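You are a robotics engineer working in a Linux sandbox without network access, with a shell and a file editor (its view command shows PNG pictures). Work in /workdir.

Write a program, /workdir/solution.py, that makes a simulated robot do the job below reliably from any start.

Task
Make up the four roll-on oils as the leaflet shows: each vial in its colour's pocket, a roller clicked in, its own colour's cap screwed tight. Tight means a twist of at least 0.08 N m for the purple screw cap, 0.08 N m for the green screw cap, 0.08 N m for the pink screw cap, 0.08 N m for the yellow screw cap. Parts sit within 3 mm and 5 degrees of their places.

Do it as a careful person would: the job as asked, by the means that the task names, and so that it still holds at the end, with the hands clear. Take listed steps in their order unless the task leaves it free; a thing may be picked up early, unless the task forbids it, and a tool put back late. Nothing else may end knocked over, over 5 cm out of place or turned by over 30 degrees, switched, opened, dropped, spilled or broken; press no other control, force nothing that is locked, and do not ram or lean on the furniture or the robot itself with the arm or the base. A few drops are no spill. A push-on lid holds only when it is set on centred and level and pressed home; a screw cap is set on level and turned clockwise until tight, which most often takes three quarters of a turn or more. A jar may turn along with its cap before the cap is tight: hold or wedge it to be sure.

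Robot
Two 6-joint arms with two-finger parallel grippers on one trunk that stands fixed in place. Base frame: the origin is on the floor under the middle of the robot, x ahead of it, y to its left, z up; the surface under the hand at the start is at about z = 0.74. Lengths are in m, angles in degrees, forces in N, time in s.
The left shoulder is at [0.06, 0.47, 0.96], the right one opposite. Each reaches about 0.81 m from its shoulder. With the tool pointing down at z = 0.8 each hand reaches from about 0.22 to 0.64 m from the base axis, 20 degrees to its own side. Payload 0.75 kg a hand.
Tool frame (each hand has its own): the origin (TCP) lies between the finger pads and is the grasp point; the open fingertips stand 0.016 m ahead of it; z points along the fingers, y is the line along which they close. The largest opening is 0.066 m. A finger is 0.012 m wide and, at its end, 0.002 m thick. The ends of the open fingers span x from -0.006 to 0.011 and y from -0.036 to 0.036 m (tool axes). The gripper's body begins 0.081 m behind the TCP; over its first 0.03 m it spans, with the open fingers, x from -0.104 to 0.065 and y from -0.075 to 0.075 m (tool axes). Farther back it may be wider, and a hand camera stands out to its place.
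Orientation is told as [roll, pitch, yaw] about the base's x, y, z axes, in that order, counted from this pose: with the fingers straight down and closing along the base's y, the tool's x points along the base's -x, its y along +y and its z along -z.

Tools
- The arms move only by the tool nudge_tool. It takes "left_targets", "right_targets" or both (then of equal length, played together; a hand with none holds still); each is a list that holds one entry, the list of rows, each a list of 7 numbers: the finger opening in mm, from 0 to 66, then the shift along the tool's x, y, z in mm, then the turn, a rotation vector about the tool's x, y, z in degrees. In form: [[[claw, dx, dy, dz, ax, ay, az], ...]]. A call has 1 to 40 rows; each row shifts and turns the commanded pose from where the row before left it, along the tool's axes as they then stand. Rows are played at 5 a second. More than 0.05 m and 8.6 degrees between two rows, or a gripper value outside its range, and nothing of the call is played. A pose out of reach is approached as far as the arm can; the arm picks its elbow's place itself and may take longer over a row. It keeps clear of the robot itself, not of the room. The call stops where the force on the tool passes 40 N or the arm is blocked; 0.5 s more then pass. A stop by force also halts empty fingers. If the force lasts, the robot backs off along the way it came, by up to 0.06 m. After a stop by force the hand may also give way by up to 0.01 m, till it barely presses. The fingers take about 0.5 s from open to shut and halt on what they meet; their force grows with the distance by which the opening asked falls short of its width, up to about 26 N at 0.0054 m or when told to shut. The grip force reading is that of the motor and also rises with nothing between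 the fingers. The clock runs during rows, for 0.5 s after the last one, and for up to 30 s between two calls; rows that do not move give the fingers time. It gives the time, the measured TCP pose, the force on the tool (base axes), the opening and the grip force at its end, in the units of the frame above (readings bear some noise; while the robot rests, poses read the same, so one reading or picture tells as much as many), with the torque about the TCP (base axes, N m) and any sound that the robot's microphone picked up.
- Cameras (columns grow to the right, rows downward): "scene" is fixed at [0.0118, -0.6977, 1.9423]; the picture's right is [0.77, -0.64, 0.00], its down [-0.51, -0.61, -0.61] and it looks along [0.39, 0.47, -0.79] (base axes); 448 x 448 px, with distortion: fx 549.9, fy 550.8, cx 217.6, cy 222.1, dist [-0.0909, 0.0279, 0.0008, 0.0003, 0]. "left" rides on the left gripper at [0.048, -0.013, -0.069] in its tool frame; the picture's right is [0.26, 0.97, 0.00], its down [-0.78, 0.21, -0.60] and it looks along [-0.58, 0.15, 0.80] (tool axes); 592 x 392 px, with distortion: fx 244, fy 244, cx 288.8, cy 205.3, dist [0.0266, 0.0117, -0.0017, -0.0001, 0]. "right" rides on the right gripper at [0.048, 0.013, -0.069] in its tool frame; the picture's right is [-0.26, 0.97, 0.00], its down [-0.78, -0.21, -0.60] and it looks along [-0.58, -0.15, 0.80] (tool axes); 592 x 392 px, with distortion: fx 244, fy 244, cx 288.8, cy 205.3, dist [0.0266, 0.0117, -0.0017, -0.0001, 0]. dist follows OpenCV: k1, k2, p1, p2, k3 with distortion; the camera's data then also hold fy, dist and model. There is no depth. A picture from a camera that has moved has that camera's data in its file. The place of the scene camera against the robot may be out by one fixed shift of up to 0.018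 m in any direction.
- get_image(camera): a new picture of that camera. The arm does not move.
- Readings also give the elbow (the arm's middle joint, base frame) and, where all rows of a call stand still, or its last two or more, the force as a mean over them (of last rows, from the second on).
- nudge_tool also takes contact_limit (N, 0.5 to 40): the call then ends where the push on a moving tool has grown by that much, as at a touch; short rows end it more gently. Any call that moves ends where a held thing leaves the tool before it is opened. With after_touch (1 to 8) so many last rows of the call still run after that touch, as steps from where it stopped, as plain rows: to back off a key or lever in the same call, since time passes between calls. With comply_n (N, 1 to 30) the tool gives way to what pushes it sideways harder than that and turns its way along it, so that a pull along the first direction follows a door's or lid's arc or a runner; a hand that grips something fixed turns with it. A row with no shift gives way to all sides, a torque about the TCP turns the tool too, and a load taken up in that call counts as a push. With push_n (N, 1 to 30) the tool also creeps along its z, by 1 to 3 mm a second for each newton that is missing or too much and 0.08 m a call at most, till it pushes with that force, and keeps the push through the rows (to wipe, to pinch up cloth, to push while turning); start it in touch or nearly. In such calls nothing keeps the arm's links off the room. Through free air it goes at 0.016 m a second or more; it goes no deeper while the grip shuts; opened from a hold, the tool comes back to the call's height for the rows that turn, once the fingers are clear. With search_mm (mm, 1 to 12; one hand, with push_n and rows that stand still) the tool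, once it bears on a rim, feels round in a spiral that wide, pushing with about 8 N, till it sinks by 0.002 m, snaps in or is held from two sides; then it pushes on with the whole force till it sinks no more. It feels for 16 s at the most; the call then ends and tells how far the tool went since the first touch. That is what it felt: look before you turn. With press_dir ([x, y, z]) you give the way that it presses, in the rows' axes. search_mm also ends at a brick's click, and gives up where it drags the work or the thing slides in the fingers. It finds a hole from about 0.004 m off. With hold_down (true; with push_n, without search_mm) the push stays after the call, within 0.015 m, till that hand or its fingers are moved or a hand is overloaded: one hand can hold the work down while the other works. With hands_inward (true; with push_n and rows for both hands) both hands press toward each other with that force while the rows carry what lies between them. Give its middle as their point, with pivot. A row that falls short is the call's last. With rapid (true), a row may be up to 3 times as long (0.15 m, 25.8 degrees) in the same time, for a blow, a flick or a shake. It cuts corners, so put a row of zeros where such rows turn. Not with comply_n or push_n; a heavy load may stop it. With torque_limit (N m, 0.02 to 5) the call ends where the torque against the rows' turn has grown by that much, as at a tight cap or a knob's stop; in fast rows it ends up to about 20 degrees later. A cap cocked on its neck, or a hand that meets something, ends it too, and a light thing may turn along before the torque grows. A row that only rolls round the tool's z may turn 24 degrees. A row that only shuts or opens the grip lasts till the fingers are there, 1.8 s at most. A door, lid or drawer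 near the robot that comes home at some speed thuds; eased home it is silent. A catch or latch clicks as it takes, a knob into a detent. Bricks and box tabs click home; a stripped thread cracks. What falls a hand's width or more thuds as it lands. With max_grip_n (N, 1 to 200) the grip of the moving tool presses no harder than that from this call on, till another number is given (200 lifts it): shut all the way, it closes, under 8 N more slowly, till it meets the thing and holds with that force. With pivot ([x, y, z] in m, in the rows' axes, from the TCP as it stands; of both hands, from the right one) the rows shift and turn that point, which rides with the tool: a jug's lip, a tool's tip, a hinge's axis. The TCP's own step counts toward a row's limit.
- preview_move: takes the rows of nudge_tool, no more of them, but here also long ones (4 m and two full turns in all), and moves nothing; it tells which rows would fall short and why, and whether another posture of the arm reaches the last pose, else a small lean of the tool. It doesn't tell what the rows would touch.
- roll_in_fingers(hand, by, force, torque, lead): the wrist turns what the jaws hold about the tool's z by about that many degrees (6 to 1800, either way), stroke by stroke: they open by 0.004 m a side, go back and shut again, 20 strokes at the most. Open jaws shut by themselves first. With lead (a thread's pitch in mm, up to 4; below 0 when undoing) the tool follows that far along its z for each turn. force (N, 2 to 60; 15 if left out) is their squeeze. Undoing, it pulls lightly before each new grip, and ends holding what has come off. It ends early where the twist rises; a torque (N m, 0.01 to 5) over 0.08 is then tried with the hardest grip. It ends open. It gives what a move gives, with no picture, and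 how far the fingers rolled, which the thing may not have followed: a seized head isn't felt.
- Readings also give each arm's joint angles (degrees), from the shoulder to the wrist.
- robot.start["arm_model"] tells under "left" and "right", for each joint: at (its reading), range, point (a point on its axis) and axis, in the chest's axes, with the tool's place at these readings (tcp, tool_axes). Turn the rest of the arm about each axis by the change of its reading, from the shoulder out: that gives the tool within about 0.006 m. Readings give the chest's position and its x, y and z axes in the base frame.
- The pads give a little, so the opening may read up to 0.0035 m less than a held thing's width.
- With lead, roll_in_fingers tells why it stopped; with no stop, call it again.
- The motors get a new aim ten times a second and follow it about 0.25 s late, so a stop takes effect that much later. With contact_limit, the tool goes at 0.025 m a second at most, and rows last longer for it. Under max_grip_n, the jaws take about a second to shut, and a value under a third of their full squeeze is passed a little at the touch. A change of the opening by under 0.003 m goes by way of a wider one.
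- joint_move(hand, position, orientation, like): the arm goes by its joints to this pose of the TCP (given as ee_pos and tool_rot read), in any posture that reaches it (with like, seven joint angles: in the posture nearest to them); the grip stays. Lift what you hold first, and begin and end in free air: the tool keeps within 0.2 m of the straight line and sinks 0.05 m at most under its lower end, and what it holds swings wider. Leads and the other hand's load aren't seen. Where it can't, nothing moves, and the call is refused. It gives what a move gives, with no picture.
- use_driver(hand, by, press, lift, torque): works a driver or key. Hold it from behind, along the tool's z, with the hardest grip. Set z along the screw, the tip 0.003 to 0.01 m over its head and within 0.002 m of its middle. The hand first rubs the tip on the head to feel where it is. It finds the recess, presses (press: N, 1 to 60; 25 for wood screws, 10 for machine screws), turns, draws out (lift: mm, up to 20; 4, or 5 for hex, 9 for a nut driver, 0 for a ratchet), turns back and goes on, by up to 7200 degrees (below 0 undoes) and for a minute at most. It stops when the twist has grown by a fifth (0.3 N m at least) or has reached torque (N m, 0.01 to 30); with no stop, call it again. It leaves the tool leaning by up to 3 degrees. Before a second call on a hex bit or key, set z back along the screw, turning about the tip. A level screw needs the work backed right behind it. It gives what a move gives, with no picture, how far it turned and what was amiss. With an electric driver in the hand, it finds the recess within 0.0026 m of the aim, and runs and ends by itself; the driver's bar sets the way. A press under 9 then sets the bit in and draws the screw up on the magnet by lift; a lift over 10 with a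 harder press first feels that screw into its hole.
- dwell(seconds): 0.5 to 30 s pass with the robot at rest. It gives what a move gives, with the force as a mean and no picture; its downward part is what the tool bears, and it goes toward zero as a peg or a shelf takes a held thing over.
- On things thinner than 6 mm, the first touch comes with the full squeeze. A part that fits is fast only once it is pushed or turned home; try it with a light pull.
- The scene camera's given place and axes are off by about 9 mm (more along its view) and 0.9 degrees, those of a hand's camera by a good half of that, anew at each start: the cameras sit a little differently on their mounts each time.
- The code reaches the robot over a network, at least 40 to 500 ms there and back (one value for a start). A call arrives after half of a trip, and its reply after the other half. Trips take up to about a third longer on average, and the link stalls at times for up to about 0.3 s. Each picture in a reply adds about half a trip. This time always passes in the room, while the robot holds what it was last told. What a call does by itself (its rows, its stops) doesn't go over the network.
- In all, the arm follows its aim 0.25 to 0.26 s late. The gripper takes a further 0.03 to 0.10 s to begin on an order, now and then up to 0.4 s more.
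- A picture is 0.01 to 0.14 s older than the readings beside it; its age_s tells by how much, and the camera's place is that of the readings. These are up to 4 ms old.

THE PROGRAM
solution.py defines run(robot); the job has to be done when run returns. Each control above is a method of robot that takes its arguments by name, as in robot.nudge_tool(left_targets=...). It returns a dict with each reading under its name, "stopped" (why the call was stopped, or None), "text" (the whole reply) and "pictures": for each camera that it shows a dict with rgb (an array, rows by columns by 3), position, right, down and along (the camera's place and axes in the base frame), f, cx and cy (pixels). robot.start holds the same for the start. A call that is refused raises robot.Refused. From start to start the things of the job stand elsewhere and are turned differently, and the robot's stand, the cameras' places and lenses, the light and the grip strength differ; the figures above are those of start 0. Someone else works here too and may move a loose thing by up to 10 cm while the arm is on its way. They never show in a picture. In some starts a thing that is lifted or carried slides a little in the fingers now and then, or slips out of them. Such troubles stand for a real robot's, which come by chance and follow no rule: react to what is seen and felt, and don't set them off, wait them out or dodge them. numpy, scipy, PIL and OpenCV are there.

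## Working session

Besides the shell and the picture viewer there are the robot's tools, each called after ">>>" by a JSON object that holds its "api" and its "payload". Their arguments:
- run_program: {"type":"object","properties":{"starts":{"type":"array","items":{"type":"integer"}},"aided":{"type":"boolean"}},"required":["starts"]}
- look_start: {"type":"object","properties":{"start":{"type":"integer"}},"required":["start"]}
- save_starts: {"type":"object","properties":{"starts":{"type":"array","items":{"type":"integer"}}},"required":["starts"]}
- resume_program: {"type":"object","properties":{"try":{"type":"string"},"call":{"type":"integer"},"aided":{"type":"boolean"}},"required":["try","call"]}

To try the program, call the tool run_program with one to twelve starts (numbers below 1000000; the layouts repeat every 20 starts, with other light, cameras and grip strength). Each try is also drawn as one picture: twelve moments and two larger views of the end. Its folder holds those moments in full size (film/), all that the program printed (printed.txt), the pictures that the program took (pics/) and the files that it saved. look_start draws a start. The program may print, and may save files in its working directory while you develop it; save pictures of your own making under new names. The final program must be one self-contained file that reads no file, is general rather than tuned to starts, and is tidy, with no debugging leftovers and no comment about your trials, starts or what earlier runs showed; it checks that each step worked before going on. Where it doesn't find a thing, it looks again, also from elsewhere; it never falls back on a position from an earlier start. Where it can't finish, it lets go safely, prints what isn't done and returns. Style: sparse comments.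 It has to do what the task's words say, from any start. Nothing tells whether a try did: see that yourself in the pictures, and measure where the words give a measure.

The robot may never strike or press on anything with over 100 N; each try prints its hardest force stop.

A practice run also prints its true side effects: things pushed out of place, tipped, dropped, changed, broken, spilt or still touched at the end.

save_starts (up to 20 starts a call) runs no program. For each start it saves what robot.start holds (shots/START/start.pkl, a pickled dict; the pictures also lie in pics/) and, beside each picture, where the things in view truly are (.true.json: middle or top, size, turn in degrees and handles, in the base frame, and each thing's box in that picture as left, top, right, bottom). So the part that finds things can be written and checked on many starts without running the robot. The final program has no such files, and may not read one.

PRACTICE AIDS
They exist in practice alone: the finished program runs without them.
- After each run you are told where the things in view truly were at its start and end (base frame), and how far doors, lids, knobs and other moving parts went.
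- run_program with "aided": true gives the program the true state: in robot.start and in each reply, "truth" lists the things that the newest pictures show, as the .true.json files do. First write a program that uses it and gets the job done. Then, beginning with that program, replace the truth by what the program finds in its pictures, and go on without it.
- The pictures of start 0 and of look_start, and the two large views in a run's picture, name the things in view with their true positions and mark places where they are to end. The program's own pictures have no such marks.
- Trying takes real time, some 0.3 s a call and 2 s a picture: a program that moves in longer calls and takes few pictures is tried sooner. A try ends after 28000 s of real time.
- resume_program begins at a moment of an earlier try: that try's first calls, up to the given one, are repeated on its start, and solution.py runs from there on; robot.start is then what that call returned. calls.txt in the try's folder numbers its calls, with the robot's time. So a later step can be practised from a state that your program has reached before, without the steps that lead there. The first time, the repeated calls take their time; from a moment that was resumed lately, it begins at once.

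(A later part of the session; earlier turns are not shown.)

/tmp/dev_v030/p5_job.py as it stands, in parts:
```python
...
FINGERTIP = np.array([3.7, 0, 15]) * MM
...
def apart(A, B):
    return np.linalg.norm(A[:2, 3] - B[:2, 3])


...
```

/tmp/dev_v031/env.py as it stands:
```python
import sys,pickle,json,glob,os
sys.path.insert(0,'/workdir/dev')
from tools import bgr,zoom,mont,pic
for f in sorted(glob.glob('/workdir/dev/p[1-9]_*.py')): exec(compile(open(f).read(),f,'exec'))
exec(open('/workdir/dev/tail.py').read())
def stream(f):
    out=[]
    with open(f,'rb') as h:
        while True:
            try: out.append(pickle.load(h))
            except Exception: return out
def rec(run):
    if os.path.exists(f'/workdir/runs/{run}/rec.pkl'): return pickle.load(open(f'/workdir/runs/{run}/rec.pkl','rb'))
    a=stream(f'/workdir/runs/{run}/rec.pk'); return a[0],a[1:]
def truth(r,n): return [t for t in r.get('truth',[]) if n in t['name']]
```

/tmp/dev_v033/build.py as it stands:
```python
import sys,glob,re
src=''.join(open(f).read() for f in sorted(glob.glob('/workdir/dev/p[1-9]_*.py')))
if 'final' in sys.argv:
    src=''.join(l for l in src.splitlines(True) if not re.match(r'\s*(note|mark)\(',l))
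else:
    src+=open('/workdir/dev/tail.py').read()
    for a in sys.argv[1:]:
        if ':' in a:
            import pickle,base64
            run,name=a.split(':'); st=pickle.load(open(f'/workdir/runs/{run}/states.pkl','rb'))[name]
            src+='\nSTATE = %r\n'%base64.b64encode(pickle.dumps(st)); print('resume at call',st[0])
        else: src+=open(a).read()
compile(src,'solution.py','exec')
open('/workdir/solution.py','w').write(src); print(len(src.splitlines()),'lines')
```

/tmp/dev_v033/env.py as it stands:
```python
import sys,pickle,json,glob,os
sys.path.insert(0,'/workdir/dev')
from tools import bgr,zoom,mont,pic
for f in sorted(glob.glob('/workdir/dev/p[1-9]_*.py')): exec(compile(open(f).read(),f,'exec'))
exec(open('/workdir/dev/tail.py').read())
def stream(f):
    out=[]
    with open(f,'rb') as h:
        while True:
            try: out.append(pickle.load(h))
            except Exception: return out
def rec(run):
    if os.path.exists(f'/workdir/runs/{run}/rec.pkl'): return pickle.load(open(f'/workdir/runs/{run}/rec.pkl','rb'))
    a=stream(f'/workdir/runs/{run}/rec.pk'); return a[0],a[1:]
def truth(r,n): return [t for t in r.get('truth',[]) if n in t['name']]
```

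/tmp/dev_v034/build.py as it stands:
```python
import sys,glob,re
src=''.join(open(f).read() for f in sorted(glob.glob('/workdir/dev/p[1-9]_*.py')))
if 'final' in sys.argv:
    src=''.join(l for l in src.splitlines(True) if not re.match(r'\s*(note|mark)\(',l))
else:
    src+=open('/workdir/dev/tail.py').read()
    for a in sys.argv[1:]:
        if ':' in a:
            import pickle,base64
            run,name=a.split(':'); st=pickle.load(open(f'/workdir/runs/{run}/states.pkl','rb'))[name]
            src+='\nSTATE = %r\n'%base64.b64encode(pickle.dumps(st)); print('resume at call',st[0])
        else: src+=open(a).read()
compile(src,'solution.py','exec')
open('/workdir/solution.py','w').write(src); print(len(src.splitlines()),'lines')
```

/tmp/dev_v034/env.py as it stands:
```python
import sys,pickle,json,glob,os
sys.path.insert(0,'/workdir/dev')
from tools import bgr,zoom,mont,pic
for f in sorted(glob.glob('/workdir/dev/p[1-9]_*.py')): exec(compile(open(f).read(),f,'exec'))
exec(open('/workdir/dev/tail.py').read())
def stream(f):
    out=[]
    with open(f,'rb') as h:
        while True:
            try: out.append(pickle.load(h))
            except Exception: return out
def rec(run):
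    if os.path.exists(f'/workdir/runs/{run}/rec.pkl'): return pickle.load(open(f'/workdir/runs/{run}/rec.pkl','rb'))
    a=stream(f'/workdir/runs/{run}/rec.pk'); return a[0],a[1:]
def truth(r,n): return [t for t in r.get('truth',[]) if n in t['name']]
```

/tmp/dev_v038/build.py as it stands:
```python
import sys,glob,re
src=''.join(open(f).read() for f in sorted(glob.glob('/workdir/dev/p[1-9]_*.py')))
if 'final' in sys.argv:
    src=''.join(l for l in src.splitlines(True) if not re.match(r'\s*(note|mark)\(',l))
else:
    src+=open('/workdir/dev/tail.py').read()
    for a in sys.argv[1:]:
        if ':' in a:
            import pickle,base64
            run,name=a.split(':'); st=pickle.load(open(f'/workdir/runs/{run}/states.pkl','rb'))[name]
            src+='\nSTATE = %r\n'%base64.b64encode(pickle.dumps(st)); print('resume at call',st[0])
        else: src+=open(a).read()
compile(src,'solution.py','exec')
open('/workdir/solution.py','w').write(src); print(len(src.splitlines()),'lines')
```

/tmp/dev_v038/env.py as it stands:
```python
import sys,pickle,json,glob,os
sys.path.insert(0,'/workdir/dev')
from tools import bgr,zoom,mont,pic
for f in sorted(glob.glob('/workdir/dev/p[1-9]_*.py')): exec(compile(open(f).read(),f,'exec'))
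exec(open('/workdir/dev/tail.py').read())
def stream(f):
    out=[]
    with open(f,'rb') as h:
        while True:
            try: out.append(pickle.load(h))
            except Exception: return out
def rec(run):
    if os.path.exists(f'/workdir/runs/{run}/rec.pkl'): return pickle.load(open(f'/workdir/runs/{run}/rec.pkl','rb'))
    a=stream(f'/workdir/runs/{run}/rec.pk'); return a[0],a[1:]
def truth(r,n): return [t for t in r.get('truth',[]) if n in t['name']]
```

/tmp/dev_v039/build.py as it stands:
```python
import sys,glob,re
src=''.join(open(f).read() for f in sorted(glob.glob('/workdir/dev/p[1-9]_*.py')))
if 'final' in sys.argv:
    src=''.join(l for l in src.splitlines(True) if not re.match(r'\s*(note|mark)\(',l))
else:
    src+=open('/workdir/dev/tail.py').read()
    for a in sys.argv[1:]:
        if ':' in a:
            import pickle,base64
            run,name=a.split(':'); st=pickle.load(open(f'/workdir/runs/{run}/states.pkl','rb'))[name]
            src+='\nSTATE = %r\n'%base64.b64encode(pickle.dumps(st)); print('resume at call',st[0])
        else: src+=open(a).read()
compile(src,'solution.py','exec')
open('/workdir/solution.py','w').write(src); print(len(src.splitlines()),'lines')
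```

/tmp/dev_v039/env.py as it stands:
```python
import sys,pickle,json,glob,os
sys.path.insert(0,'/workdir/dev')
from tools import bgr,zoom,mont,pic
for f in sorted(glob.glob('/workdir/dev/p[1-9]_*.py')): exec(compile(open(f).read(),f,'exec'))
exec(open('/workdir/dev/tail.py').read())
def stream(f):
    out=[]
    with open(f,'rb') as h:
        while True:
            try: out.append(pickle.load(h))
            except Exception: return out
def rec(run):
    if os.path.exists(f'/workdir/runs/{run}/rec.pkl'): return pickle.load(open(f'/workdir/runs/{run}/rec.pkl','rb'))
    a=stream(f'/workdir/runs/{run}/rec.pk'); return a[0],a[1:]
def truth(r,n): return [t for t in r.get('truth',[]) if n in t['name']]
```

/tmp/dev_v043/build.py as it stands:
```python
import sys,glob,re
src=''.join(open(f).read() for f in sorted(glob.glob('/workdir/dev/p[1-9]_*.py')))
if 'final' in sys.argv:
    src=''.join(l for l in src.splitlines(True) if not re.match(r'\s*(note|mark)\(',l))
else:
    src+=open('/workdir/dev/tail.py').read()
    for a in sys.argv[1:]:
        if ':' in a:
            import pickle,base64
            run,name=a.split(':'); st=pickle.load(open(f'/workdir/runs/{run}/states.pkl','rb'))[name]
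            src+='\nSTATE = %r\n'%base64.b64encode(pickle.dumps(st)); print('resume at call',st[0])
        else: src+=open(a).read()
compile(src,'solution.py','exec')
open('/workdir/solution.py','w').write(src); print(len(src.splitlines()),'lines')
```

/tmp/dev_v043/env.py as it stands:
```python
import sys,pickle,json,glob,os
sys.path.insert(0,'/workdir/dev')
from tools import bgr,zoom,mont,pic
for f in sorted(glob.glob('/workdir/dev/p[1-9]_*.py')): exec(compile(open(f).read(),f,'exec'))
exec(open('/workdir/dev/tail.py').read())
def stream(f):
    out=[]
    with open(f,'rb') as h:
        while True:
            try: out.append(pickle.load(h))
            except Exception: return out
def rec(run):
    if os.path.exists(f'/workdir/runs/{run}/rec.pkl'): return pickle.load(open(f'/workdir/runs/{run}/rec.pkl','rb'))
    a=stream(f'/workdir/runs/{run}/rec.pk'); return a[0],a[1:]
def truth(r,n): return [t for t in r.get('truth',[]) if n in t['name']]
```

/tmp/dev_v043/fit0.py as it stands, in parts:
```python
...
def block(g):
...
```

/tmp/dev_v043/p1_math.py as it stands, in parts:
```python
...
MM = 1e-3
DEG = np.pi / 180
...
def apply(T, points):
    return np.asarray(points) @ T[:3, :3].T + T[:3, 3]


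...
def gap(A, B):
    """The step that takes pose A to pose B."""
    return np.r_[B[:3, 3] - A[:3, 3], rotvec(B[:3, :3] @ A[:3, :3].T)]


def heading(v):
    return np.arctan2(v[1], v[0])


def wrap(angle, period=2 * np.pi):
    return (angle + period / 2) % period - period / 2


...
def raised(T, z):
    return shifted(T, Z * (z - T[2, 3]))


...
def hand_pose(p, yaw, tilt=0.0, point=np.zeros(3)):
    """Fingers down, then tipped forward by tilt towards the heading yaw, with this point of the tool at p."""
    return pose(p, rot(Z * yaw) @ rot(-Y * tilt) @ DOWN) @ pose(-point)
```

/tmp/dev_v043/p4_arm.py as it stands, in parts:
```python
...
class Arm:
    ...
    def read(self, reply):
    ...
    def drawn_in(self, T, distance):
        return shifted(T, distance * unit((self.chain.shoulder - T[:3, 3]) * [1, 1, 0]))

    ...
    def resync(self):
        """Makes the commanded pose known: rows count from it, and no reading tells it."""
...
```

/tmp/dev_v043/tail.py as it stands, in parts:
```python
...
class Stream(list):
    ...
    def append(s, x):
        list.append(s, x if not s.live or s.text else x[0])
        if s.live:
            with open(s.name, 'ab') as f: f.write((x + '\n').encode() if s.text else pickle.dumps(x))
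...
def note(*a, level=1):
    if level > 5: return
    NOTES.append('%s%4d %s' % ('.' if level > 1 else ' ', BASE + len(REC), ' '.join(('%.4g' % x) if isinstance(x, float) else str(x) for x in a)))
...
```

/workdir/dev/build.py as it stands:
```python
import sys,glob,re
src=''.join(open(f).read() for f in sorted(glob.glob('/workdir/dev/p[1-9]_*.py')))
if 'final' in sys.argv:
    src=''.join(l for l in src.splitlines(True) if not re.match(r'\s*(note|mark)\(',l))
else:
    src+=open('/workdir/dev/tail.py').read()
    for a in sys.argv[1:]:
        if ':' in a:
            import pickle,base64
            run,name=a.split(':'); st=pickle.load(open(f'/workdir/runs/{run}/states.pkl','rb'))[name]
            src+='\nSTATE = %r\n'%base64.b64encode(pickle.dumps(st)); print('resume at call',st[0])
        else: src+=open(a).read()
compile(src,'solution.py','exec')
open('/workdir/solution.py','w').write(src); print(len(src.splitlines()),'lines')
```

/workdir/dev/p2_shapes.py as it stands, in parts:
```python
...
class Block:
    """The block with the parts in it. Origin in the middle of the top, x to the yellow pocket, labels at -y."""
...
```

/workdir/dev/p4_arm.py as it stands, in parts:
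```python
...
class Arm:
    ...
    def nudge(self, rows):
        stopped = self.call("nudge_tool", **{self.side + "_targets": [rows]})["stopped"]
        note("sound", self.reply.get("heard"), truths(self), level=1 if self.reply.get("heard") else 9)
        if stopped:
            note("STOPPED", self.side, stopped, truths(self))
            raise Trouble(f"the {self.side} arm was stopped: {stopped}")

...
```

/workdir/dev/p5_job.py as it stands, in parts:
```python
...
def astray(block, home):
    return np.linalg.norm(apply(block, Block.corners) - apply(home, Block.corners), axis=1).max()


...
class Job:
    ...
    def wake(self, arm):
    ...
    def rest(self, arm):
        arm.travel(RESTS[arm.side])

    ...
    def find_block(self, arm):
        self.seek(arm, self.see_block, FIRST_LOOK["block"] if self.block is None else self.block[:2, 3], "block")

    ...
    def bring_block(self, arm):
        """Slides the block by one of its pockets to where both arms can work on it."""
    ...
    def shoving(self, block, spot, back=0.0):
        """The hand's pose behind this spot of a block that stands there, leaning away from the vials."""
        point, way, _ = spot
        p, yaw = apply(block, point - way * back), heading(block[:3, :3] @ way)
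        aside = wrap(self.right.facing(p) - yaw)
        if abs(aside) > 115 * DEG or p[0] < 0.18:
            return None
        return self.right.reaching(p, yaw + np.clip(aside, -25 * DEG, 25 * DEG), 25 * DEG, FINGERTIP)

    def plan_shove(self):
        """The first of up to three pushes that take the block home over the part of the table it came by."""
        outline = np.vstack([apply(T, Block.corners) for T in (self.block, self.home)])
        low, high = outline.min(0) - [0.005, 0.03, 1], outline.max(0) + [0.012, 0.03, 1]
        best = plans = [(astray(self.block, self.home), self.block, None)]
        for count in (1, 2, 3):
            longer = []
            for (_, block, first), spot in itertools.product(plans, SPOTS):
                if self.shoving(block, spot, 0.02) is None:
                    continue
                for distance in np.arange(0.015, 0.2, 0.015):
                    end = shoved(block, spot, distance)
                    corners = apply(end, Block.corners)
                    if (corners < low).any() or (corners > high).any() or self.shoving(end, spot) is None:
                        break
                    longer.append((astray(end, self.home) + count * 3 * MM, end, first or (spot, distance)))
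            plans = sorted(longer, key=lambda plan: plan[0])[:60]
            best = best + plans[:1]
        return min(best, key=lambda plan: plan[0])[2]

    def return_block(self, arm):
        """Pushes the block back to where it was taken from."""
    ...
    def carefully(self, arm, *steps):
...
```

```bash
cd /workdir && python3 - <<'E'
p='/workdir/dev/p5_job.py'; s=open(p).read()
s=s.replace("if abs(aside) > 115 * DEG or p[0] < 0.18:","if abs(aside) > 140 * DEG or p[0] < 0.18:")
s=s.replace("np.clip(aside, -25 * DEG, 25 * DEG), 25 * DEG, FINGERTIP)","np.clip(aside, -30 * DEG, 30 * DEG), 15 * DEG, FINGERTIP)")
s=s.replace("[:60]","[:150]")
open(p,'w').write(s)
E
cd dev && python3 m1.py
```

```text
{'left': 0, 'right': [[-175.0, 175.0], [-104.0, 70.0], [0.0, 0.0], [2.0, 178.0], [-175.0, 175.0], [-105.0, 126.0], [-175.0, 175.0]]}
(0.577, -0.021, -112) ['1:135', '2:180', '2:15', '3:45', '3:15', '1:15'] 37 3.1s [ 31.  19.  45. -42.  14. -22.] [ 66.  67. 132.   7.  61.  93.]
(0.589, -0.055, -64) ['1:120', '2:164', '2:120', '1:15'] 29 2.5s [ 16.  21.  46. -16.  16. -79.] [ 67.  65. 128.  38.  69. 103.]
(0.548, -0.01, -68) ['2:30', '2:45', '1:120', '2:120', '2:60', '3:15'] 21 4.1s [ 37.  18.  47. -26.  13.  -0.] [ 73.  62. 134.  -0.  53. 110.]
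(0.585, -0.022, -86) ['2:30', '2:15', '1:180', '2:195'] 11 3.0s [ 38.  18.  54. -22.  13.  -0.] [ 74.  57. 134.  -0.  67. 120.]
(0.615, -0.093, -89) ['3:30', '1:135', '2:164', '3:15', '2:105', '3:30'] 23 3.3s [ 29.  19.  46. -29.  15.  -0.] [ 67.  64. 131.  -0.  73. 106.]
(0.544, -0.045, -67) ['1:90', '5:15', '2:180', '3:15', '2:75'] 22 3.7s [ 36.  19.  45. -18.  15. -83.] [ 68.  65. 131.  42.  59.  98.]
(0.601, -0.034, -95) ['2:30', '1:180', '1:60'] 207 1.8s [ 50.  18.  68. -21.  13.  -0.] [ 73.  50. 135.  -0.  54. 119.]
(0.598, -0.066, -88) ['1:150', '2:135', '2:105', '3:30', '1:30'] 8 1.9s [ 22.  21.  45. -16.  16. -44.] [ 66.  62. 128.  12.  65.  97.]
(0.572, -0.056, -82) ['2:60', '3:15', '1:135', '2:105', '1:15', '2:120'] 12 3.7s [ 34.  19.  60. -23.  14.  -0.] [ 73.  54. 132.  -0.  63. 119.]
(0.553, -0.09, -80) ['1:105', '2:195', '3:15', '2:75'] 19 2.0s [ 33.  21.  48. -16.  18.  -0.] [ 69.  61. 127.  -0.  65. 104.]
(0.543, -0.093, -100) ['1:135', '2:195'] 15 1.4s [ 36.  23.  59. -16.  20.   7.] [ 70.  55. 123.  -2.  68. 103.]
(0.596, -0.03, -78) ['2:30', '2:30', '2:30', '1:180', '2:105', '2:75'] 28 4.2s [ 37.  16.  49. -25.  11.  -0.] [ 73.  60. 138.  -0.  56. 117.]
(0.559, -0.044, -107) ['1:120', '2:164', '3:15', '2:45', '1:15', '3:30'] 16 2.4s [ 28.  19.  47. -44.  14. -35.] [ 67.  66. 132.  10.  61.  96.]
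(0.598, -0.068, -113) ['1:120', '1:30', '2:195', '3:15', '1:45'] 15 3.0s [ 26.  21.  48. -37.  16. -15.] [ 67.  64. 128.   5.  74. 105.]
(0.59, -0.123, -87) ['2:180', '2:75', '3:135', '2:75'] 24 2.0s [ 29.  26.  49. -20.  22.  -0.] [ 73.  61. 118.  -0.  50. 110.]
(0.614, -0.112, -106) ['1:60', '2:180', '2:120', '3:75', '1:30'] 14 3.2s [ 21.  21.  46. -25.  17. -24.] [ 69.  64. 128.   7.  62. 115.]
```

```bash
cd /workdir && python3 - <<'E'
p='/workdir/dev/p5_job.py'; s=open(p).read()
s=s.replace('''    return np.linalg.norm(apply(block, Block.corners) - apply(home, Block.corners), axis=1).max()''','''    return np.hypot(apart(block, home), 0.1 * wrap(heading(block[:3, 0]) - heading(home[:3, 0])))''')
s=s.replace("if self.shoving(block, spot, 0.02) is None:","if self.shoving(self.right.drawn_in(block, -0.025 if first else 0), spot, 0.02) is None:")
s=s.replace("count * 3 * MM","count * 7 * MM")
open(p,'w').write(s)
E
cd dev && python3 m1.py | cut -c1-130
```

```text
{'left': 0, 'right': [[-175.0, 175.0], [-104.0, 70.0], [0.0, 0.0], [2.0, 178.0], [-175.0, 175.0], [-105.0, 126.0], [-175.0, 175.0]
(0.577, -0.021, -112) ['1:150', '2:180', '2:15', '3:30'] 40 2.1s [ 38.  19.  47. -31.  14.  -0.] [ 65.  65. 132.  -0.  63.  91.]
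(0.589, -0.055, -64) ['1:120', '2:164', '1:30', '2:164'] 16 2.9s [ 32.  21.  52. -16.  16.  -4.] [ 67.  58. 128.   1.  70. 109.]
(0.548, -0.01, -68) ['2:30', '2:45', '1:135', '2:195'] 3 3.3s [ 38.  18.  59. -25.  13.  -0.] [ 73.  55. 134.  -0.  51. 110.]
(0.585, -0.022, -86) ['2:30', '2:30', '1:164', '2:180'] 41 2.8s [ 37.  17.  53. -24.  12.  -0.] [ 74.  58. 137.  -0.  61. 120.]
(0.615, -0.093, -89) ['3:30', '1:120', '2:105', '2:195', '3:45', '1:15'] 13 3.2s [ 17.  21.  48. -20.  17. -57.] [ 68.  62. 128.  
(0.544, -0.045, -67) ['1:105', '2:164', '2:90'] 16 2.1s [ 35.  19.  65. -17.  15.  -0.] [ 65.  52. 131.  -0.  60.  95.]
(0.601, -0.034, -95) ['2:30', '2:15', '1:164', '2:164', '2:75', '3:60'] 18 3.6s [ 34.  17.  45. -24.  12.  -0.] [ 73.  67. 136.   
(0.598, -0.066, -88) ['2:30', '1:135', '2:90', '1:15', '2:150', '3:45'] 15 3.4s [ 32.  18.  46. -21.  13.  -0.] [ 72.  64. 134.  -
(0.572, -0.056, -82) ['2:60', '1:135', '2:180'] 22 2.2s [ 35.  18.  67. -23.  13.  -0.] [ 73.  51. 134.  -0.  57. 119.]
(0.553, -0.09, -80) ['1:120', '2:195', '2:75'] 19 1.6s [ 31.  21.  58. -16.  18.  -0.] [ 69.  55. 127.  -0.  70. 106.]
(0.543, -0.093, -100) ['2:30', '1:105', '2:195'] 28 2.3s [ 37.  20.  68. -19.  15.  -0.] [ 73.  50. 131.  -0.  64. 122.]
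(0.596, -0.03, -78) ['2:30', '1:150', '2:105', '2:150', '3:15', '1:30'] 6 2.9s [ 19.  18.  45. -21.  13. -64.] [ 73.  64. 134.  28
(0.559, -0.044, -107) ['1:120', '2:195', '2:45', '3:90'] 10 2.7s [ 38.  19.  46. -44.  14.  -0.] [ 67.  67. 132.  -0.  65. 102.]
(0.598, -0.068, -113) ['1:120', '2:195', '3:45'] 29 2.1s [ 37.  21.  45. -42.  16.  -0.] [ 67.  67. 128.  -0.  65.  97.]
(0.59, -0.123, -87) ['2:195', '3:90', '1:60', '2:105'] 18 2.2s [ 23.  28.  59. -20.  24. -21.] [ 73.  55. 114.   9.  55. 110.]
(0.614, -0.112, -106) ['2:120', '3:60', '1:180', '2:75', '2:60', '1:15'] 20 3.1s [ 21.  16.  59. -27.  11. -23.] [ 74.  55. 138.  
```

```bash
cd /workdir && cat > dev/x43.py <<'E'


def experiment(robot):
    job = Job(robot)
    arm = job.right
    arm.resync()
    job.wake(arm)
    job.find_block(arm)
    job.bring_block(arm)
    note("home", job.home[:2, 3], heading(job.home[:3, 0]) / DEG)
    try:
        job.return_block(arm)
    except Trouble as trouble:
        print(trouble)
        job.carefully(arm, job.withdraw)
    job.rest(arm)
E
python3 dev/build.py dev/x43.py
```

```text
1619 lines
```

>>> {"api": "run_program", "payload": {"starts": [160,163,166], "aided": true}}

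```text
start 160: the program ran to its end; ended at 74 s after 37 calls; force stops 0; side effects: none; picture: runs/046_start160/film.png
truly, at the start (base frame, m): slate filling block middle [0.577, -0.021, 0.754], turned -112.0 degrees; lavender oil vial middle [0.607, 0.205, 0.784], turned -99.0 degrees; mint oil vial middle [0.542, 0.306, 0.784], turned -99.0 degrees; rose oil vial middle [0.621, 0.294, 0.784], turned -99.0 degrees; lemon oil vial middle [0.528, 0.217, 0.784], turned -99.0 degrees; roller ball middle [0.611, -0.321, 0.764], turned -84.0 degrees; purple screw cap middle [0.542, -0.43, 0.763], turned -84.0 degrees; roller ball middle [0.617, -0.371, 0.764], turned -84.0 degrees; green screw cap middle [0.532, -0.327, 0.763], turned -84.0 degrees; roller ball middle [0.622, -0.421, 0.764], turned -84.0 degrees; pink screw cap middle [0.547, -0.482, 0.763], turned -84.0 degrees; roller ball middle [0.627, -0.471, 0.764], turned -84.0 degrees; yellow screw cap middle [0.537, -0.378, 0.763], turned -84.0 degrees; roller board middle [0.569, -0.401, 0.751], turned -84.0 degrees; oil bottle board middle [0.564, 0.257, 0.744], turned -99.0 degrees
truly, at the end (base frame, m): slate filling block middle [0.316, -0.072, 0.754], turned -142.0 degrees; lavender oil vial middle [0.607, 0.205, 0.784], turned -99.0 degrees; mint oil vial middle [0.542, 0.306, 0.784], turned -99.0 degrees; rose oil vial middle [0.621, 0.294, 0.784], turned -99.0 degrees; lemon oil vial middle [0.528, 0.217, 0.784], turned -99.0 degrees; roller ball middle [0.611, -0.321, 0.764], turned -84.0 degrees; purple screw cap middle [0.542, -0.43, 0.763], turned -84.0 degrees; roller ball middle [0.617, -0.371, 0.764], turned -84.0 degrees; green screw cap middle [0.532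, -0.327, 0.763], turned -84.0 degrees; roller ball middle [0.622, -0.421, 0.764], turned -84.0 degrees; pink screw cap middle [0.547, -0.482, 0.763], turned -84.0 degrees; roller ball middle [0.627, -0.471, 0.764], turned -84.0 degrees; yellow screw cap middle [0.537, -0.378, 0.763], turned -84.0 degrees; roller board middle [0.569, -0.401, 0.751], turned -84.0 degrees; oil bottle board middle [0.564, 0.257, 0.744], turned -99.0 degrees
the right arm has not got to where it was sent

start 163: the program ran to its end; ended at 138 s after 70 calls; force stops 0; side effects: none; picture: runs/046_start163/film.png
truly, at the start (base frame, m): slate filling block middle [0.585, -0.021, 0.754], turned -86.0 degrees; lavender oil vial middle [0.624, 0.198, 0.784], turned -92.0 degrees; mint oil vial middle [0.547, 0.291, 0.784], turned -92.0 degrees; rose oil vial middle [0.627, 0.288, 0.784], turned -92.0 degrees; lemon oil vial middle [0.544, 0.201, 0.784], turned -92.0 degrees; roller ball middle [0.609, -0.314, 0.764], turned -90.0 degrees; purple screw cap middle [0.528, -0.414, 0.763], turned -90.0 degrees; roller ball middle [0.608, -0.364, 0.764], turned -90.0 degrees; green screw cap middle [0.529, -0.31, 0.763], turned -90.0 degrees; roller ball middle [0.608, -0.414, 0.764], turned -90.0 degrees; pink screw cap middle [0.528, -0.466, 0.763], turned -90.0 degrees; roller ball middle [0.608, -0.464, 0.764], turned -90.0 degrees; yellow screw cap middle [0.528, -0.362, 0.763], turned -90.0 degrees; oil bottle board middle [0.576, 0.245, 0.744], turned -92.0 degrees; roller board middle [0.558, -0.388, 0.751], turned -90.0 degrees
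truly, at the end (base frame, m): slate filling block middle [0.448, 0.012, 0.754], turned -130.0 degrees; lavender oil vial middle [0.624, 0.198, 0.784], turned -92.0 degrees; mint oil vial middle [0.547, 0.291, 0.784], turned -92.0 degrees; rose oil vial middle [0.627, 0.288, 0.784], turned -92.0 degrees; lemon oil vial middle [0.544, 0.201, 0.784], turned -92.0 degrees; roller ball middle [0.609, -0.314, 0.764], turned -90.0 degrees; purple screw cap middle [0.528, -0.414, 0.763], turned -90.0 degrees; roller ball middle [0.608, -0.364, 0.764], turned -90.0 degrees; green screw cap middle [0.529, -0.31, 0.763], turned -90.0 degrees; roller ball middle [0.608, -0.414, 0.764], turned -90.0 degrees; pink screw cap middle [0.528, -0.466, 0.763], turned -90.0 degrees; roller ball middle [0.608, -0.464, 0.764], turned -90.0 degrees; yellow screw cap middle [0.528, -0.362, 0.763], turned -90.0 degrees; roller board middle [0.558, -0.388, 0.751], turned -90.0 degrees; oil bottle board middle [0.576, 0.245, 0.744], turned -92.0 degrees
the right arm has not got to where it was sent
the right arm refused a move: it found no way there; nothing moved

start 166: the program ran to its end; ended at 184 s after 84 calls; force stops 0; side effects: none; picture: runs/046_start166/film.png
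truly, at the start (base frame, m): slate filling block middle [0.601, -0.034, 0.754], turned -95.0 degrees; lavender oil vial middle [0.617, 0.193, 0.784], turned -90.0 degrees; mint oil vial middle [0.537, 0.283, 0.784], turned -90.0 degrees; rose oil vial middle [0.617, 0.283, 0.784], turned -90.0 degrees; lemon oil vial middle [0.537, 0.193, 0.784], turned -90.0 degrees; roller ball middle [0.633, -0.322, 0.764], turned -98.0 degrees; purple screw cap middle [0.539, -0.411, 0.763], turned -98.0 degrees; roller ball middle [0.626, -0.372, 0.764], turned -98.0 degrees; green screw cap middle [0.554, -0.308, 0.763], turned -98.0 degrees; roller ball middle [0.619, -0.422, 0.764], turned -98.0 degrees; pink screw cap middle [0.532, -0.463, 0.763], turned -98.0 degrees; roller ball middle [0.612, -0.471, 0.764], turned -98.0 degrees; yellow screw cap middle [0.547, -0.36, 0.763], turned -98.0 degrees; roller board middle [0.573, -0.39, 0.751], turned -98.0 degrees; oil bottle board middle [0.567, 0.238, 0.744], turned -90.0 degrees
truly, at the end (base frame, m): slate filling block middle [0.471, 0.007, 0.754], turned -137.0 degrees; lavender oil vial middle [0.617, 0.193, 0.784], turned -90.0 degrees; mint oil vial middle [0.537, 0.283, 0.784], turned -90.0 degrees; rose oil vial middle [0.617, 0.283, 0.784], turned -90.0 degrees; lemon oil vial middle [0.537, 0.193, 0.784], turned -90.0 degrees; roller ball middle [0.633, -0.322, 0.764], turned -98.0 degrees; purple screw cap middle [0.539, -0.411, 0.763], turned -98.0 degrees; roller ball middle [0.626, -0.372, 0.764], turned -98.0 degrees; green screw cap middle [0.554, -0.308, 0.763], turned -98.0 degrees; roller ball middle [0.619, -0.422, 0.764], turned -98.0 degrees; pink screw cap middle [0.532, -0.463, 0.763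], turned -98.0 degrees; roller ball middle [0.612, -0.471, 0.764], turned -98.0 degrees; yellow screw cap middle [0.547, -0.36, 0.763], turned -98.0 degrees; roller board middle [0.573, -0.39, 0.751], turned -98.0 degrees; oil bottle board middle [0.567, 0.238, 0.744], turned -90.0 degrees
the right arm has not got to where it was sent
```

```bash
cd /workdir && for s in 160 163 166; do echo == $s; sed -n '/ home/,$p' runs/046_start$s/notes.txt | grep -v "calibrate\|  block" | cut -c1-190; done; cd dev; python3 - <<'E'
from env import *
for s in (160,163,166):
    S,R=rec('046_start%d'%s)
    for i,(n,kw,r) in enumerate(R):
        if n=='nudge_tool' and i>30 and ('short' in r['text'] or 'near' in r['text'] or 'itself' in r['text']): print(s,i+1,r['text'][:300].replace('\n',' | '))
    n,kw,r=[x for x in R if x[0]=='nudge_tool'][-3]; print(r['text'][:900])
E
```

```text
== 160
   28 home [ 0.58 -0.03] -112.3
.  29 move right miss [-0.76 -0.08 -0.4  -0.37  0.06  0.03] [-0.16 -0.12  0.14  0.23 -0.35 -0.24] [-0.01  0.03  0.05 -0.05 -0.04  0.03]
   30 astray 0.2649 [-255.5   -46.6     0.      0.      0.    -29.87] [([0.316, -0.072, 0.754], -142.0)]
   30 shove (array([ 0.11,  0.  , -0.01]), array([-1., -0., -0.]), 0) 0.135
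.  31 move right miss [ 0.13 -0.26  2.13  0.45 -0.05 -0.21] [ 0.11  0.48 -0.17 -0.21  0.12  0.02] [-0.06 -0.01  0.1   0.02 -0.14 -0.04]
.  34 move right miss [ 0.99  0.94 29.83  0.55  0.   -0.02] [ 0.25  5.45  0.29 -0.92 -5.25  1.01] [-0.03  0.13  0.04 -0.04 -0.11 -0.03]
.  36 move right miss [ 0.85  1.75  2.88  0.37 -0.17 -0.04] [-0.01  0.2   0.35 -0.01 -0.15 -0.05] [0. 0. 0. 0. 0. 0.]
.  37 move right miss [ 0.25  0.39  0.17 -0.08  0.15  0.03] [-0.07 -0.16  0.22  0.03 -0.24 -0.05] [0. 0. 0. 0. 0. 0.]
   37 cpu 5.858 wall 50.91 pictures 7 MB 100
== 163
   29 home [ 0.58 -0.01] -85.69
.  30 move right miss [-0.42 -0.04 -0.28 -0.28  0.12 -0.25] [-0.1  -0.13  0.18  0.15 -0.34 -0.42] [-0.    0.03 -0.    0.06 -0.01  0.03]
   31 astray 0.2867 [-255.97  -52.22    0.      0.      0.    -67.69] [([0.322, -0.073, 0.754], -154.0)]
   31 shove (array([ 0.08, -0.04, -0.01]), array([0., 1., 0.]), 8) 0.03
.  32 move right miss [-0.38  0.08 -0.22  0.22  0.23  0.01] [ 0.07  0.1  -0.15 -0.27  0.24  0.13] [-0.03 -0.01  0.05  0.11 -0.11 -0.09]
.  35 move right miss [ 0.23  1.18 10.75  0.07  0.04 -0.05] [ 0.01  1.15  0.37 -0.36 -1.4   0.52] [-0.01  0.02  0.    0.03 -0.04 -0.06]
   36 haul [-1.4  -0.7   6.53 -0.18 -0.13  0.11] [ 3.87 -6.67 -0.  ] [-3.1 11.7  4. ]
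   37 haul [-2.54  0.15  6.5  -0.17 -0.02 -0.01] [ 5.29 -6.42 -0.  ] [-4.4  9.7  5.5]
   38 haul [-1.55  0.62  6.57 -0.31  0.01 -0.04] [ 6.13 -6.67 -0.  ] [-6.4 10.4  5.1]
   39 expect [-246.66  -69.58    0.      0.      0.    -59.42]
.  40 move right miss [ 0.16  0.73 -0.85  0.09  0.09  0.05] [ 0.04 -0.16  0.1  -0.1   0.15  0.12] [0. 0. 0. 0. 0. 0.]
.  41 move right miss [ 0.75 -0.17 -0.97 -0.17  0.2   0.01] [ 0.14 -0.26  0.21 -0.11 -0.2   0.2 ] [0. 0. 0. 0. 0. 0.]
   42 astray 0.275 [-246.17  -70.25    0.      0.      0.    -57.58] [([0.331, -0.09, 0.754], -143.0)]
   42 shove (array([ 0.08, -0.04, -0.01]), array([0., 1., 0.]), 8) 0.03
.  43 move right miss [-1.15 -0.05 -0.79  0.12  0.08  0.01] [-0.1   0.06 -0.24 -0.09  0.25 -0.12] [ 0.04 -0.08  0.06 -0.03 -0.06  0.06]
.  46 move right miss [ 0.38  1.44  9.96 -0.   -0.23 -0.37] [-0.11  1.09  0.46 -0.23 -1.56  0.07] [ 0.01 -0.06 -0.01 -0.06  0.02  0.02]
   47 haul [-1.89 -0.51  6.63 -0.24 -0.06  0.17] [ 5.44 -6.2  -0.  ] [-5.4 10.2  3.2]
   48 haul [-0.89 -1.69  6.35 -0.3  -0.01 -0.14] [ 6.22 -4.93 -0.  ] [-5.5  8.7  3.9]
   49 haul [-0.62 -0.72  6.4  -0.37  0.09 -0.12] [ 6.73 -4.37 -0.  ] [-8.3  7.   5.7]
   50 expect [-234.2   -85.7     0.      0.      0.    -49.38]
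.  51 move right miss [ 0.34  0.51 -0.58 -0.16  0.17 -0.04] [ 0.07 -0.25  0.31 -0.21 -0.23  0.23] [0. 0. 0. 0. 0. 0.]
.  52 move right miss [-0.4  -0.36 -1.15 -0.1   0.02 -0.04] [-0.04 -0.05 -0.16  0.08  0.12 -0.12] [0. 0. 0. 0. 0. 0.]
   53 astray 0.2612 [-232.87  -84.97    0.      0.      0.    -47.24] [([0.345, -0.105, 0.754], -132.0)]
   53 shove (array([ 0.11,  0.  , -0.01]), array([-1., -0., -0.]), 0) 0.15
.  54 move right miss [ 0.64  0.51  1.65  0.32 -0.31 -0.02] [-0.    0.27 -0.03  0.1   0.2  -0.08] [-0.01 -0.01 -0.05  0.02  0.04 -0.04]
.  57 move right miss [ 0.   -0.94 -1.49 -0.28  0.21 -0.37] [ 0.05 -0.28  0.09  0.36 -0.15 -0.66] [-0.01  0.07 -0.06  0.05  0.1  -0.06]
   58 haul [ 2.08  2.49  2.46  0.38 -0.1   0.  ] [3.9  4.17 0.  ] [-8.4 -9.9  6.9]
   59 haul [ 0.4   0.76  2.39  0.01  0.08 -0.16] [3.61 3.63 0.  ] [-9.5 -9.3  5.9]
   60 haul [ 0.43  0.12  2.1  -0.02  0.02  0.34] [3.31 3.53 0.  ] [-10.6 -13.   10.7]
   61 haul [ 0.02  1.29  2.25 -0.22  0.1   0.12] [3.19 2.66 0.  ] [-10.5 -10.    7.1]
   62 haul [-0.46 -1.19  2.28 -0.07  0.27  0.14] [3.62 3.5  0.  ] [ -9.7 -10.2   7.9]
   63 haul [ 1.46 -0.25  2.06 -0.18  0.15 -0.23] [2.77 3.44 0.  ] [-10.5 -12.    8.7]
   64 haul [-0.16  0.75  2.17 -0.11  0.07  0.01] [2.73 2.98 0.  ] [ -8.3 -11.3   5.1]
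   65 haul [-0.37 -0.17  1.99 -0.07  0.1   0.36] [2.98 3.17 0.  ] [ -8.8 -10.9   6.6]
   66 expect [-129.57   23.5     0.      0.      0.    -46.97]
.  67 move right miss [ 1.01  1.32  1.2   0.25 -0.17  0.13] [ 0.02  0.01  0.21 -0.1   0.09  0.21] [0. 0. 0. 0. 0. 0.]
.  68 move right miss [-28.62 -28.79 -13.48   1.32  -1.18   0.7 ] [ -0.41   9.35 -19.19   0.02  11.61   0.29] [0. 0. 0. 0. 0. 0.]
   68 TROUBLE2 the right arm refused a move: it found no way there; nothing moved
.  69 move right miss [ 0.59 -0.68 -2.79 -0.66  0.36 -0.15] [-0.16 -0.6   0.16  0.54 -0.11 -0.5 ] [0. 0. 0. 0. 0. 0.]
   69 cpu 7.583 wall 93.21 pictures 11 MB 100
== 166
   41 home [ 0.59 -0.04] -92.4
.  42 move right miss [-0.09 -0.74 -0.64 -0.13  0.04 -0.06] [ 0.02 -0.01 -0.1   0.06 -0.02 -0.06] [-0.01  0.08  0.07 -0.02  0.01  0.04]
   43 astray 0.2874 [-261.63  -45.9     0.      0.      0.    -62.88] [([0.326, -0.081, 0.754], -155.0)]
   43 shove (array([ 0.08, -0.04, -0.01]), array([0., 1., 0.]), 8) 0.03
.  44 move right miss [-0.05 -0.12 -2.   -0.14  0.14 -0.08] [ 0.04 -0.24 -0.01 -0.1   0.08 -0.02] [-0.01  0.08  0.04  0.    0.    0.02]
.  47 move right miss [-0.12 -0.15  6.16  0.16  0.2   0.13] [ 0.09  0.89 -0.15 -0.39 -0.51  0.62] [ 0.01  0.    0.03 -0.03  0.03  0.01]
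   48 haul [-0.68 -0.99  3.74 -0.25  0.07  0.26] [ 3.38 -6.64 -0.  ] [-3.1 10.2  3.8]
   49 haul [-1.02 -0.77  4.63 -0.08 -0.11 -0.06] [ 4.06 -5.95 -0.  ] [-6.1  7.5  5.6]
   50 haul [-2.02  0.74  5.19 -0.01  0.01  0.26] [ 5.2  -6.25 -0.  ] [-6.7  9.1  6.3]
   51 expect [-251.41  -61.79    0.      0.      0.    -54.79]
.  52 move right miss [ 0.68  2.88  1.38  0.62 -0.04 -0.14] [ 0.04  0.04  0.33 -0.16  0.23 -0.05] [0. 0. 0. 0. 0. 0.]
.  53 move right miss [ 0.46 -0.29  0.35 -0.19  0.11  0.03] [ 0.07 -0.09  0.24  0.01 -0.36  0.09] [0. 0. 0. 0. 0. 0.]
   54 astray 0.2764 [-252.65  -63.77    0.      0.      0.    -52.75] [([0.336, -0.099, 0.754], -144.0)]
   54 shove (array([ 0.08, -0.04, -0.01]), array([0., 1., 0.]), 8) 0.015
.  55 move right miss [-0.95 -0.39 -0.45 -0.14  0.21 -0.11] [-0.04 -0.05  0.   -0.19 -0.17 -0.02] [ 0.02 -0.03  0.07  0.   -0.11  0.03]
.  58 move right miss [ 0.08  0.54  7.41 -0.07  0.19 -0.11] [ 0.06  0.9   0.3  -0.66 -1.22  0.76] [ 0.01 -0.04  0.07 -0.05 -0.16  0.02]
   59 haul [-2.39 -1.01  5.25 -0.15  0.2   0.36] [ 5.71 -5.9  -0.  ] [-8.   7.3  6.8]
   60 haul [-1.83 -1.14  6.    0.08 -0.12  0.15] [ 7.06 -4.92 -0.  ] [-7.4  7.6  5.1]
   61 expect [-245.8   -72.06    0.      0.      0.    -48.6 ]
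.  62 move right miss [ 0.64  1.54  1.76  0.26  0.02 -0.01] [ 0.06  0.11  0.29 -0.19 -0.12  0.22] [0. 0. 0. 0. 0. 0.]
.  63 move right miss [-0.37  0.75  0.18 -0.1   0.04  0.19] [-0.11 -0.1   0.19  0.02 -0.19  0.07] [0. 0. 0. 0. 0. 0.]
   64 astray 0.2666 [-243.09  -74.14    0.      0.      0.    -46.17] [([0.344, -0.108, 0.754], -138.0)]
   64 shove (array([ 0.11,  0.  , -0.01]), array([-1., -0., -0.]), 0) 0.165
.  65 move right miss [ 0.57  0.72  3.26  0.4  -0.45 -0.31] [-0.14  0.53  0.05  0.39  0.01 -0.7 ] [-0.03 -0.03  0.06  0.01 -0.06  0.02]
.  68 move right miss [-0.01  0.1  -0.75 -0.06  0.25  0.23] [ 0.14 -0.19  0.15 -1.26 -0.15  1.55] [-0.06  0.08  0.07  0.09 -0.05 -0.13]
   69 haul [ 2.14  2.67  3.63  0.41 -0.33 -0.  ] [4.47 3.37 0.  ] [-11.4  -8.9  10.2]
   70 haul [-0.04  1.53  3.68  0.26 -0.01 -0.02] [4.53 2.22 0.  ] [-13.3 -12.5  16. ]
   71 haul [ 0.03  0.66  3.35  0.2  -0.1  -0.21] [4.49 1.74 0.  ] [-13.2 -10.1  12.2]
   72 haul [ 0.04 -0.11  3.39  0.07  0.09 -0.04] [4.47 1.81 0.  ] [-12.9 -11.2  13.2]
   73 haul [ 0.45 -0.2   3.06  0.01 -0.   -0.18] [4.22 1.9  0.  ] [-12.7 -10.3   9.6]
   74 haul [ 0.28 -0.14  3.11 -0.08  0.05 -0.07] [4.07 1.95 0.  ] [-11.2  -9.9   8.1]
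   75 haul [ 0.47 -1.09  2.95 -0.04  0.12 -0.08] [4.01 2.59 0.  ] [-11.2  -9.9   7. ]
   76 haul [ 0.22 -0.81  2.91 -0.11  0.04 -0.  ] [4.08 3.08 0.  ] [-10.1  -8.7   6. ]
   77 expect [-119.81   35.67    0.      0.      0.    -46.05]
.  78 move right miss [ 0.44  0.05  1.33  0.02  0.03 -0.25] [ 0.03  0.1   0.14  0.03 -0.23 -0.25] [0. 0. 0. 0. 0. 0.]
.  79 move right miss [-0.53 -0.46 -0.21 -0.27  0.27  0.15] [ 0.01 -0.15  0.29 -0.06 -0.51  0.17] [0. 0. 0. 0. 0. 0.]
   80 astray 0.145 [-114.58   39.41    0.      0.      0.    -45.66] [([0.471, 0.007, 0.754], -137.0)]
   80 shove (array([ 0.08, -0.04, -0.01]), array([0., 1., 0.]), 8) 0.18
.  81 move right miss [ 47.   -27.81  13.63  -0.93   2.19  39.58] [ 8.21  5.03 -6.15 -7.32  8.89 48.63] [ 0.   -0.04  0.08 -0.02 -0.15  0.05]
.  83 move right miss [  3.44  -7.84 -30.03  -3.     1.8   -0.4 ] [ 0.64 -2.83 -0.48  0.39 -0.14  0.22] [0. 0. 0. 0. 0. 0.]
.  84 move right miss [ 0.48 -0.12  1.72  0.12 -0.24  0.14] [ 0.07  0.21  0.1  -0.04 -0.05  0.23] [0. 0. 0. 0. 0. 0.]
   84 cpu 10.3 wall 116 pictures 14 MB 100
160 34 time: 65.6 | left_ee_pos: [0.3533, 0.0321, 0.9886] | left_tool_rot: [0.4, 0.0, 0.0] | left_contact_force: [-0.9, 0.5, 0.0] | left_torque: [-0.02, -0.03, -0.01] | left_opening: 0.0661 | left_gripper_force: 0.0 | left_joint angles: [56.2, 37.3, 0.0, 47.7, -0.2, 95.3, 56.1] | left_elbow: [0.1871, 0.2792, 1.1617] | right
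time: 65.6
left_ee_pos: [0.3533, 0.0321, 0.9886]
left_tool_rot: [0.4, 0.0, 0.0]
left_contact_force: [-0.9, 0.5, 0.0]
left_torque: [-0.02, -0.03, -0.01]
left_opening: 0.0661
left_gripper_force: 0.0
left_joint angles: [56.2, 37.3, 0.0, 47.7, -0.2, 95.3, 56.1]
left_elbow: [0.1871, 0.2792, 1.1617]
right_ee_pos: [0.2175, -0.1652, 0.7966]
right_tool_rot: [0.9, -12.6, 61.2]
right_contact_force: [1.8, -0.3, 5.4]
right_torque: [-0.1, 0.22, 0.08]
right_opening: 0.0001
right_gripper_force: 25.3
right_joint angles: [62.3, 13.5, 0.0, 131.6, 1.7, 22.4, -0.6]
right_elbow: [0.1203, -0.3573, 1.2382]
right hand out of reach, approached as far as the arm can: row 12 (row 12: the arm would meet the robot's body; short by 0.009 m and 0.0 degrees)
right joints allow a turn about the tool's z of: [0.0, -170.0]
chest position: [0.0, -0.0, 0.9599]
chest axes: [[1.0, 0.0, 0.0], [0.0, 1.0, 0.0], [0.0, 0.0, 1.0]]
163 35 time: 67.2 | left_ee_pos: [0.3533, 0.0294, 0.9894] | left_tool_rot: [0.7, 0.5, 0.1] | left_contact_force: [-0.2, -0.4, -0.5] | left_torque: [-0.03, -0.02, 0.03] | left_opening: 0.066 | left_gripper_force: 0.1 | left_joint angles: [56.3, 38.7, 0.0, 45.2, 0.1, 97.0, 56.4] | left_elbow: [0.1893, 0.2742, 1.1583] | right_
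163 46 time: 91.5 | left_ee_pos: [0.3532, 0.0294, 0.9894] | left_tool_rot: [0.6, 0.5, 0.1] | left_contact_force: [0.6, 0.0, 0.4] | left_torque: [-0.01, 0.01, 0.0] | left_opening: 0.066 | left_gripper_force: 0.2 | left_joint angles: [56.3, 38.7, 0.0, 45.2, 0.1, 97.0, 56.4] | left_elbow: [0.1893, 0.2742, 1.1583] | right_ee_po
163 68 time: 133.4 | left_ee_pos: [0.3532, 0.0294, 0.9895] | left_tool_rot: [0.6, 0.5, 0.1] | left_contact_force: [0.5, 0.3, 0.4] | left_torque: [0.0, -0.03, -0.01] | left_opening: 0.066 | left_gripper_force: 0.1 | left_joint angles: [56.3, 38.6, 0.0, 45.2, 0.1, 97.0, 56.4] | left_elbow: [0.1893, 0.2742, 1.1583] | right_ee_
time: 131.6
left_ee_pos: [0.3532, 0.0294, 0.9895]
left_tool_rot: [0.6, 0.5, 0.1]
left_contact_force: [0.5, -0.7, -0.7]
left_torque: [0.02, 0.01, 0.0]
left_opening: 0.066
left_gripper_force: 0.1
left_joint angles: [56.3, 38.6, 0.0, 45.2, 0.1, 97.0, 56.4]
left_elbow: [0.1893, 0.2742, 1.1583]
right_ee_pos: [0.3687, -0.0942, 0.8184]
right_tool_rot: [-1.8, -12.3, 53.4]
right_contact_force: [0.4, 0.0, -0.8]
right_torque: [0.08, -0.04, -0.01]
right_opening: 0.0
right_gripper_force: 24.2
right_joint angles: [51.1, 30.0, 0.0, 96.1, -2.0, 41.6, -0.8]
right_elbow: [0.1885, -0.313, 1.1918]
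right joints allow a turn about the tool's z of: [170.0, -170.0]
chest position: [-0.0001, -0.0002, 0.9599]
chest axes: [[1.0, 0.0, 0.0], [0.0, 1.0, 0.0], [0.0, 0.0, 1.0]]
166 47 time: 98.5 | left_ee_pos: [0.3468, 0.0697, 0.9845] | left_tool_rot: [0.4, 0.4, -0.1] | left_contact_force: [0.5, -0.4, -0.2] | left_torque: [-0.01, -0.01, -0.04] | left_opening: 0.066 | left_gripper_force: 0.0 | left_joint angles: [54.3, 28.3, 0.0, 63.9, 0.1, 88.4, 54.2] | left_elbow: [0.1744, 0.3115, 1.197] | right_
166 58 time: 125.5 | left_ee_pos: [0.347, 0.0698, 0.9844] | left_tool_rot: [0.4, 0.4, -0.1] | left_contact_force: [-0.1, 0.0, 0.1] | left_torque: [0.02, 0.0, 0.0] | left_opening: 0.066 | left_gripper_force: 0.1 | left_joint angles: [54.3, 28.3, 0.0, 63.9, 0.1, 88.4, 54.2] | left_elbow: [0.1744, 0.3115, 1.197] | right_ee_pos
166 81 time: 175.9 | left_ee_pos: [0.3486, 0.0728, 0.9844] | left_tool_rot: [0.9, 0.5, 0.1] | left_contact_force: [-2.1, 5.6, -0.2] | left_torque: [-0.12, -0.07, -0.09] | left_opening: 0.0649 | left_gripper_force: 0.1 | left_joint angles: [54.1, 28.3, 0.0, 63.9, -0.1, 88.8, 54.1] | left_elbow: [0.1744, 0.3115, 1.197] | righ
time: 175.9
left_ee_pos: [0.3486, 0.0728, 0.9844]
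left_tool_rot: [0.9, 0.5, 0.1]
left_contact_force: [-2.1, 5.6, -0.2]
left_torque: [-0.12, -0.07, -0.09]
left_opening: 0.0649
left_gripper_force: 0.1
left_joint angles: [54.1, 28.3, 0.0, 63.9, -0.1, 88.8, 54.1]
left_elbow: [0.1744, 0.3115, 1.197]
right_ee_pos: [0.4205, -0.0358, 0.9105]
right_tool_rot: [0.9, -11.6, 23.9]
right_contact_force: [4.1, -5.1, 1.5]
right_torque: [0.49, 0.37, 0.22]
right_opening: 0.0657
right_gripper_force: 0.0
right_joint angles: [51.9, 38.1, 0.0, 62.0, -4.9, 69.3, 29.2]
right_elbow: [0.2011, -0.2869, 1.1568]
right hand out of reach, approached as far as the arm can: row 7 (row 7: the arm would meet the other arm; short by 0.004 m and 4.0 degrees)
right joints allow a turn about the tool's z of: [140.0, -200.0]
chest position: [-0.0001, -0.0, 0.96]
chest axes: [[1.0, 0.0, 0.0], [0.0, 1.0, 0.0], [0.0, 0.0, 1.0]]
```

```bash
cd /workdir && cat > dev/x44.py <<'E'


def experiment(robot):
    job = Job(robot)
    for arm in (job.left, job.right):
        arm.resync()
        job.rest(arm)
    first = True

    def ok(T):
        nonlocal first
        rows, at = [], arm.command
        for goal in (raised(T, 0.895), T):
            step = gap(at, goal)
            rows.append([0, *(step[:3] @ at[:3, :3] / MM).tolist(), *(step[3:] @ at[:3, :3] / DEG).tolist()])
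            at = goal
        r = robot.preview_move(right_targets=[rows])
        if first or ("short" in r["text"] and not hasattr(ok, "said")):
            note({k: v for k, v in r.items() if k != "pictures"})
            first = False
            if "short" in r["text"]:
                ok.said = 1
        return "short by" not in r["text"]

    for y, z in ((-0.08, 0.756), (-0.15, 0.756), (-0.08, 0.762)):
        for yaw, tilt in ((-65, 15), (-35, 15), (-35, 0), (0, 15), (0, 0), (30, 15), (60, 15), (60, 0), (90, 15), (-90, 0)):
            lo, hi = 0.17, 0.33
            for _ in range(5):
                x = (lo + hi) / 2
                lo, hi = (lo, x) if ok(hand_pose([x, y, z], yaw * DEG, tilt * DEG, FINGERTIP)) else (x, hi)
            note("limit", y, z, yaw, tilt, hi)
E
python3 dev/build.py dev/x44.py
```

```text
1634 lines
```

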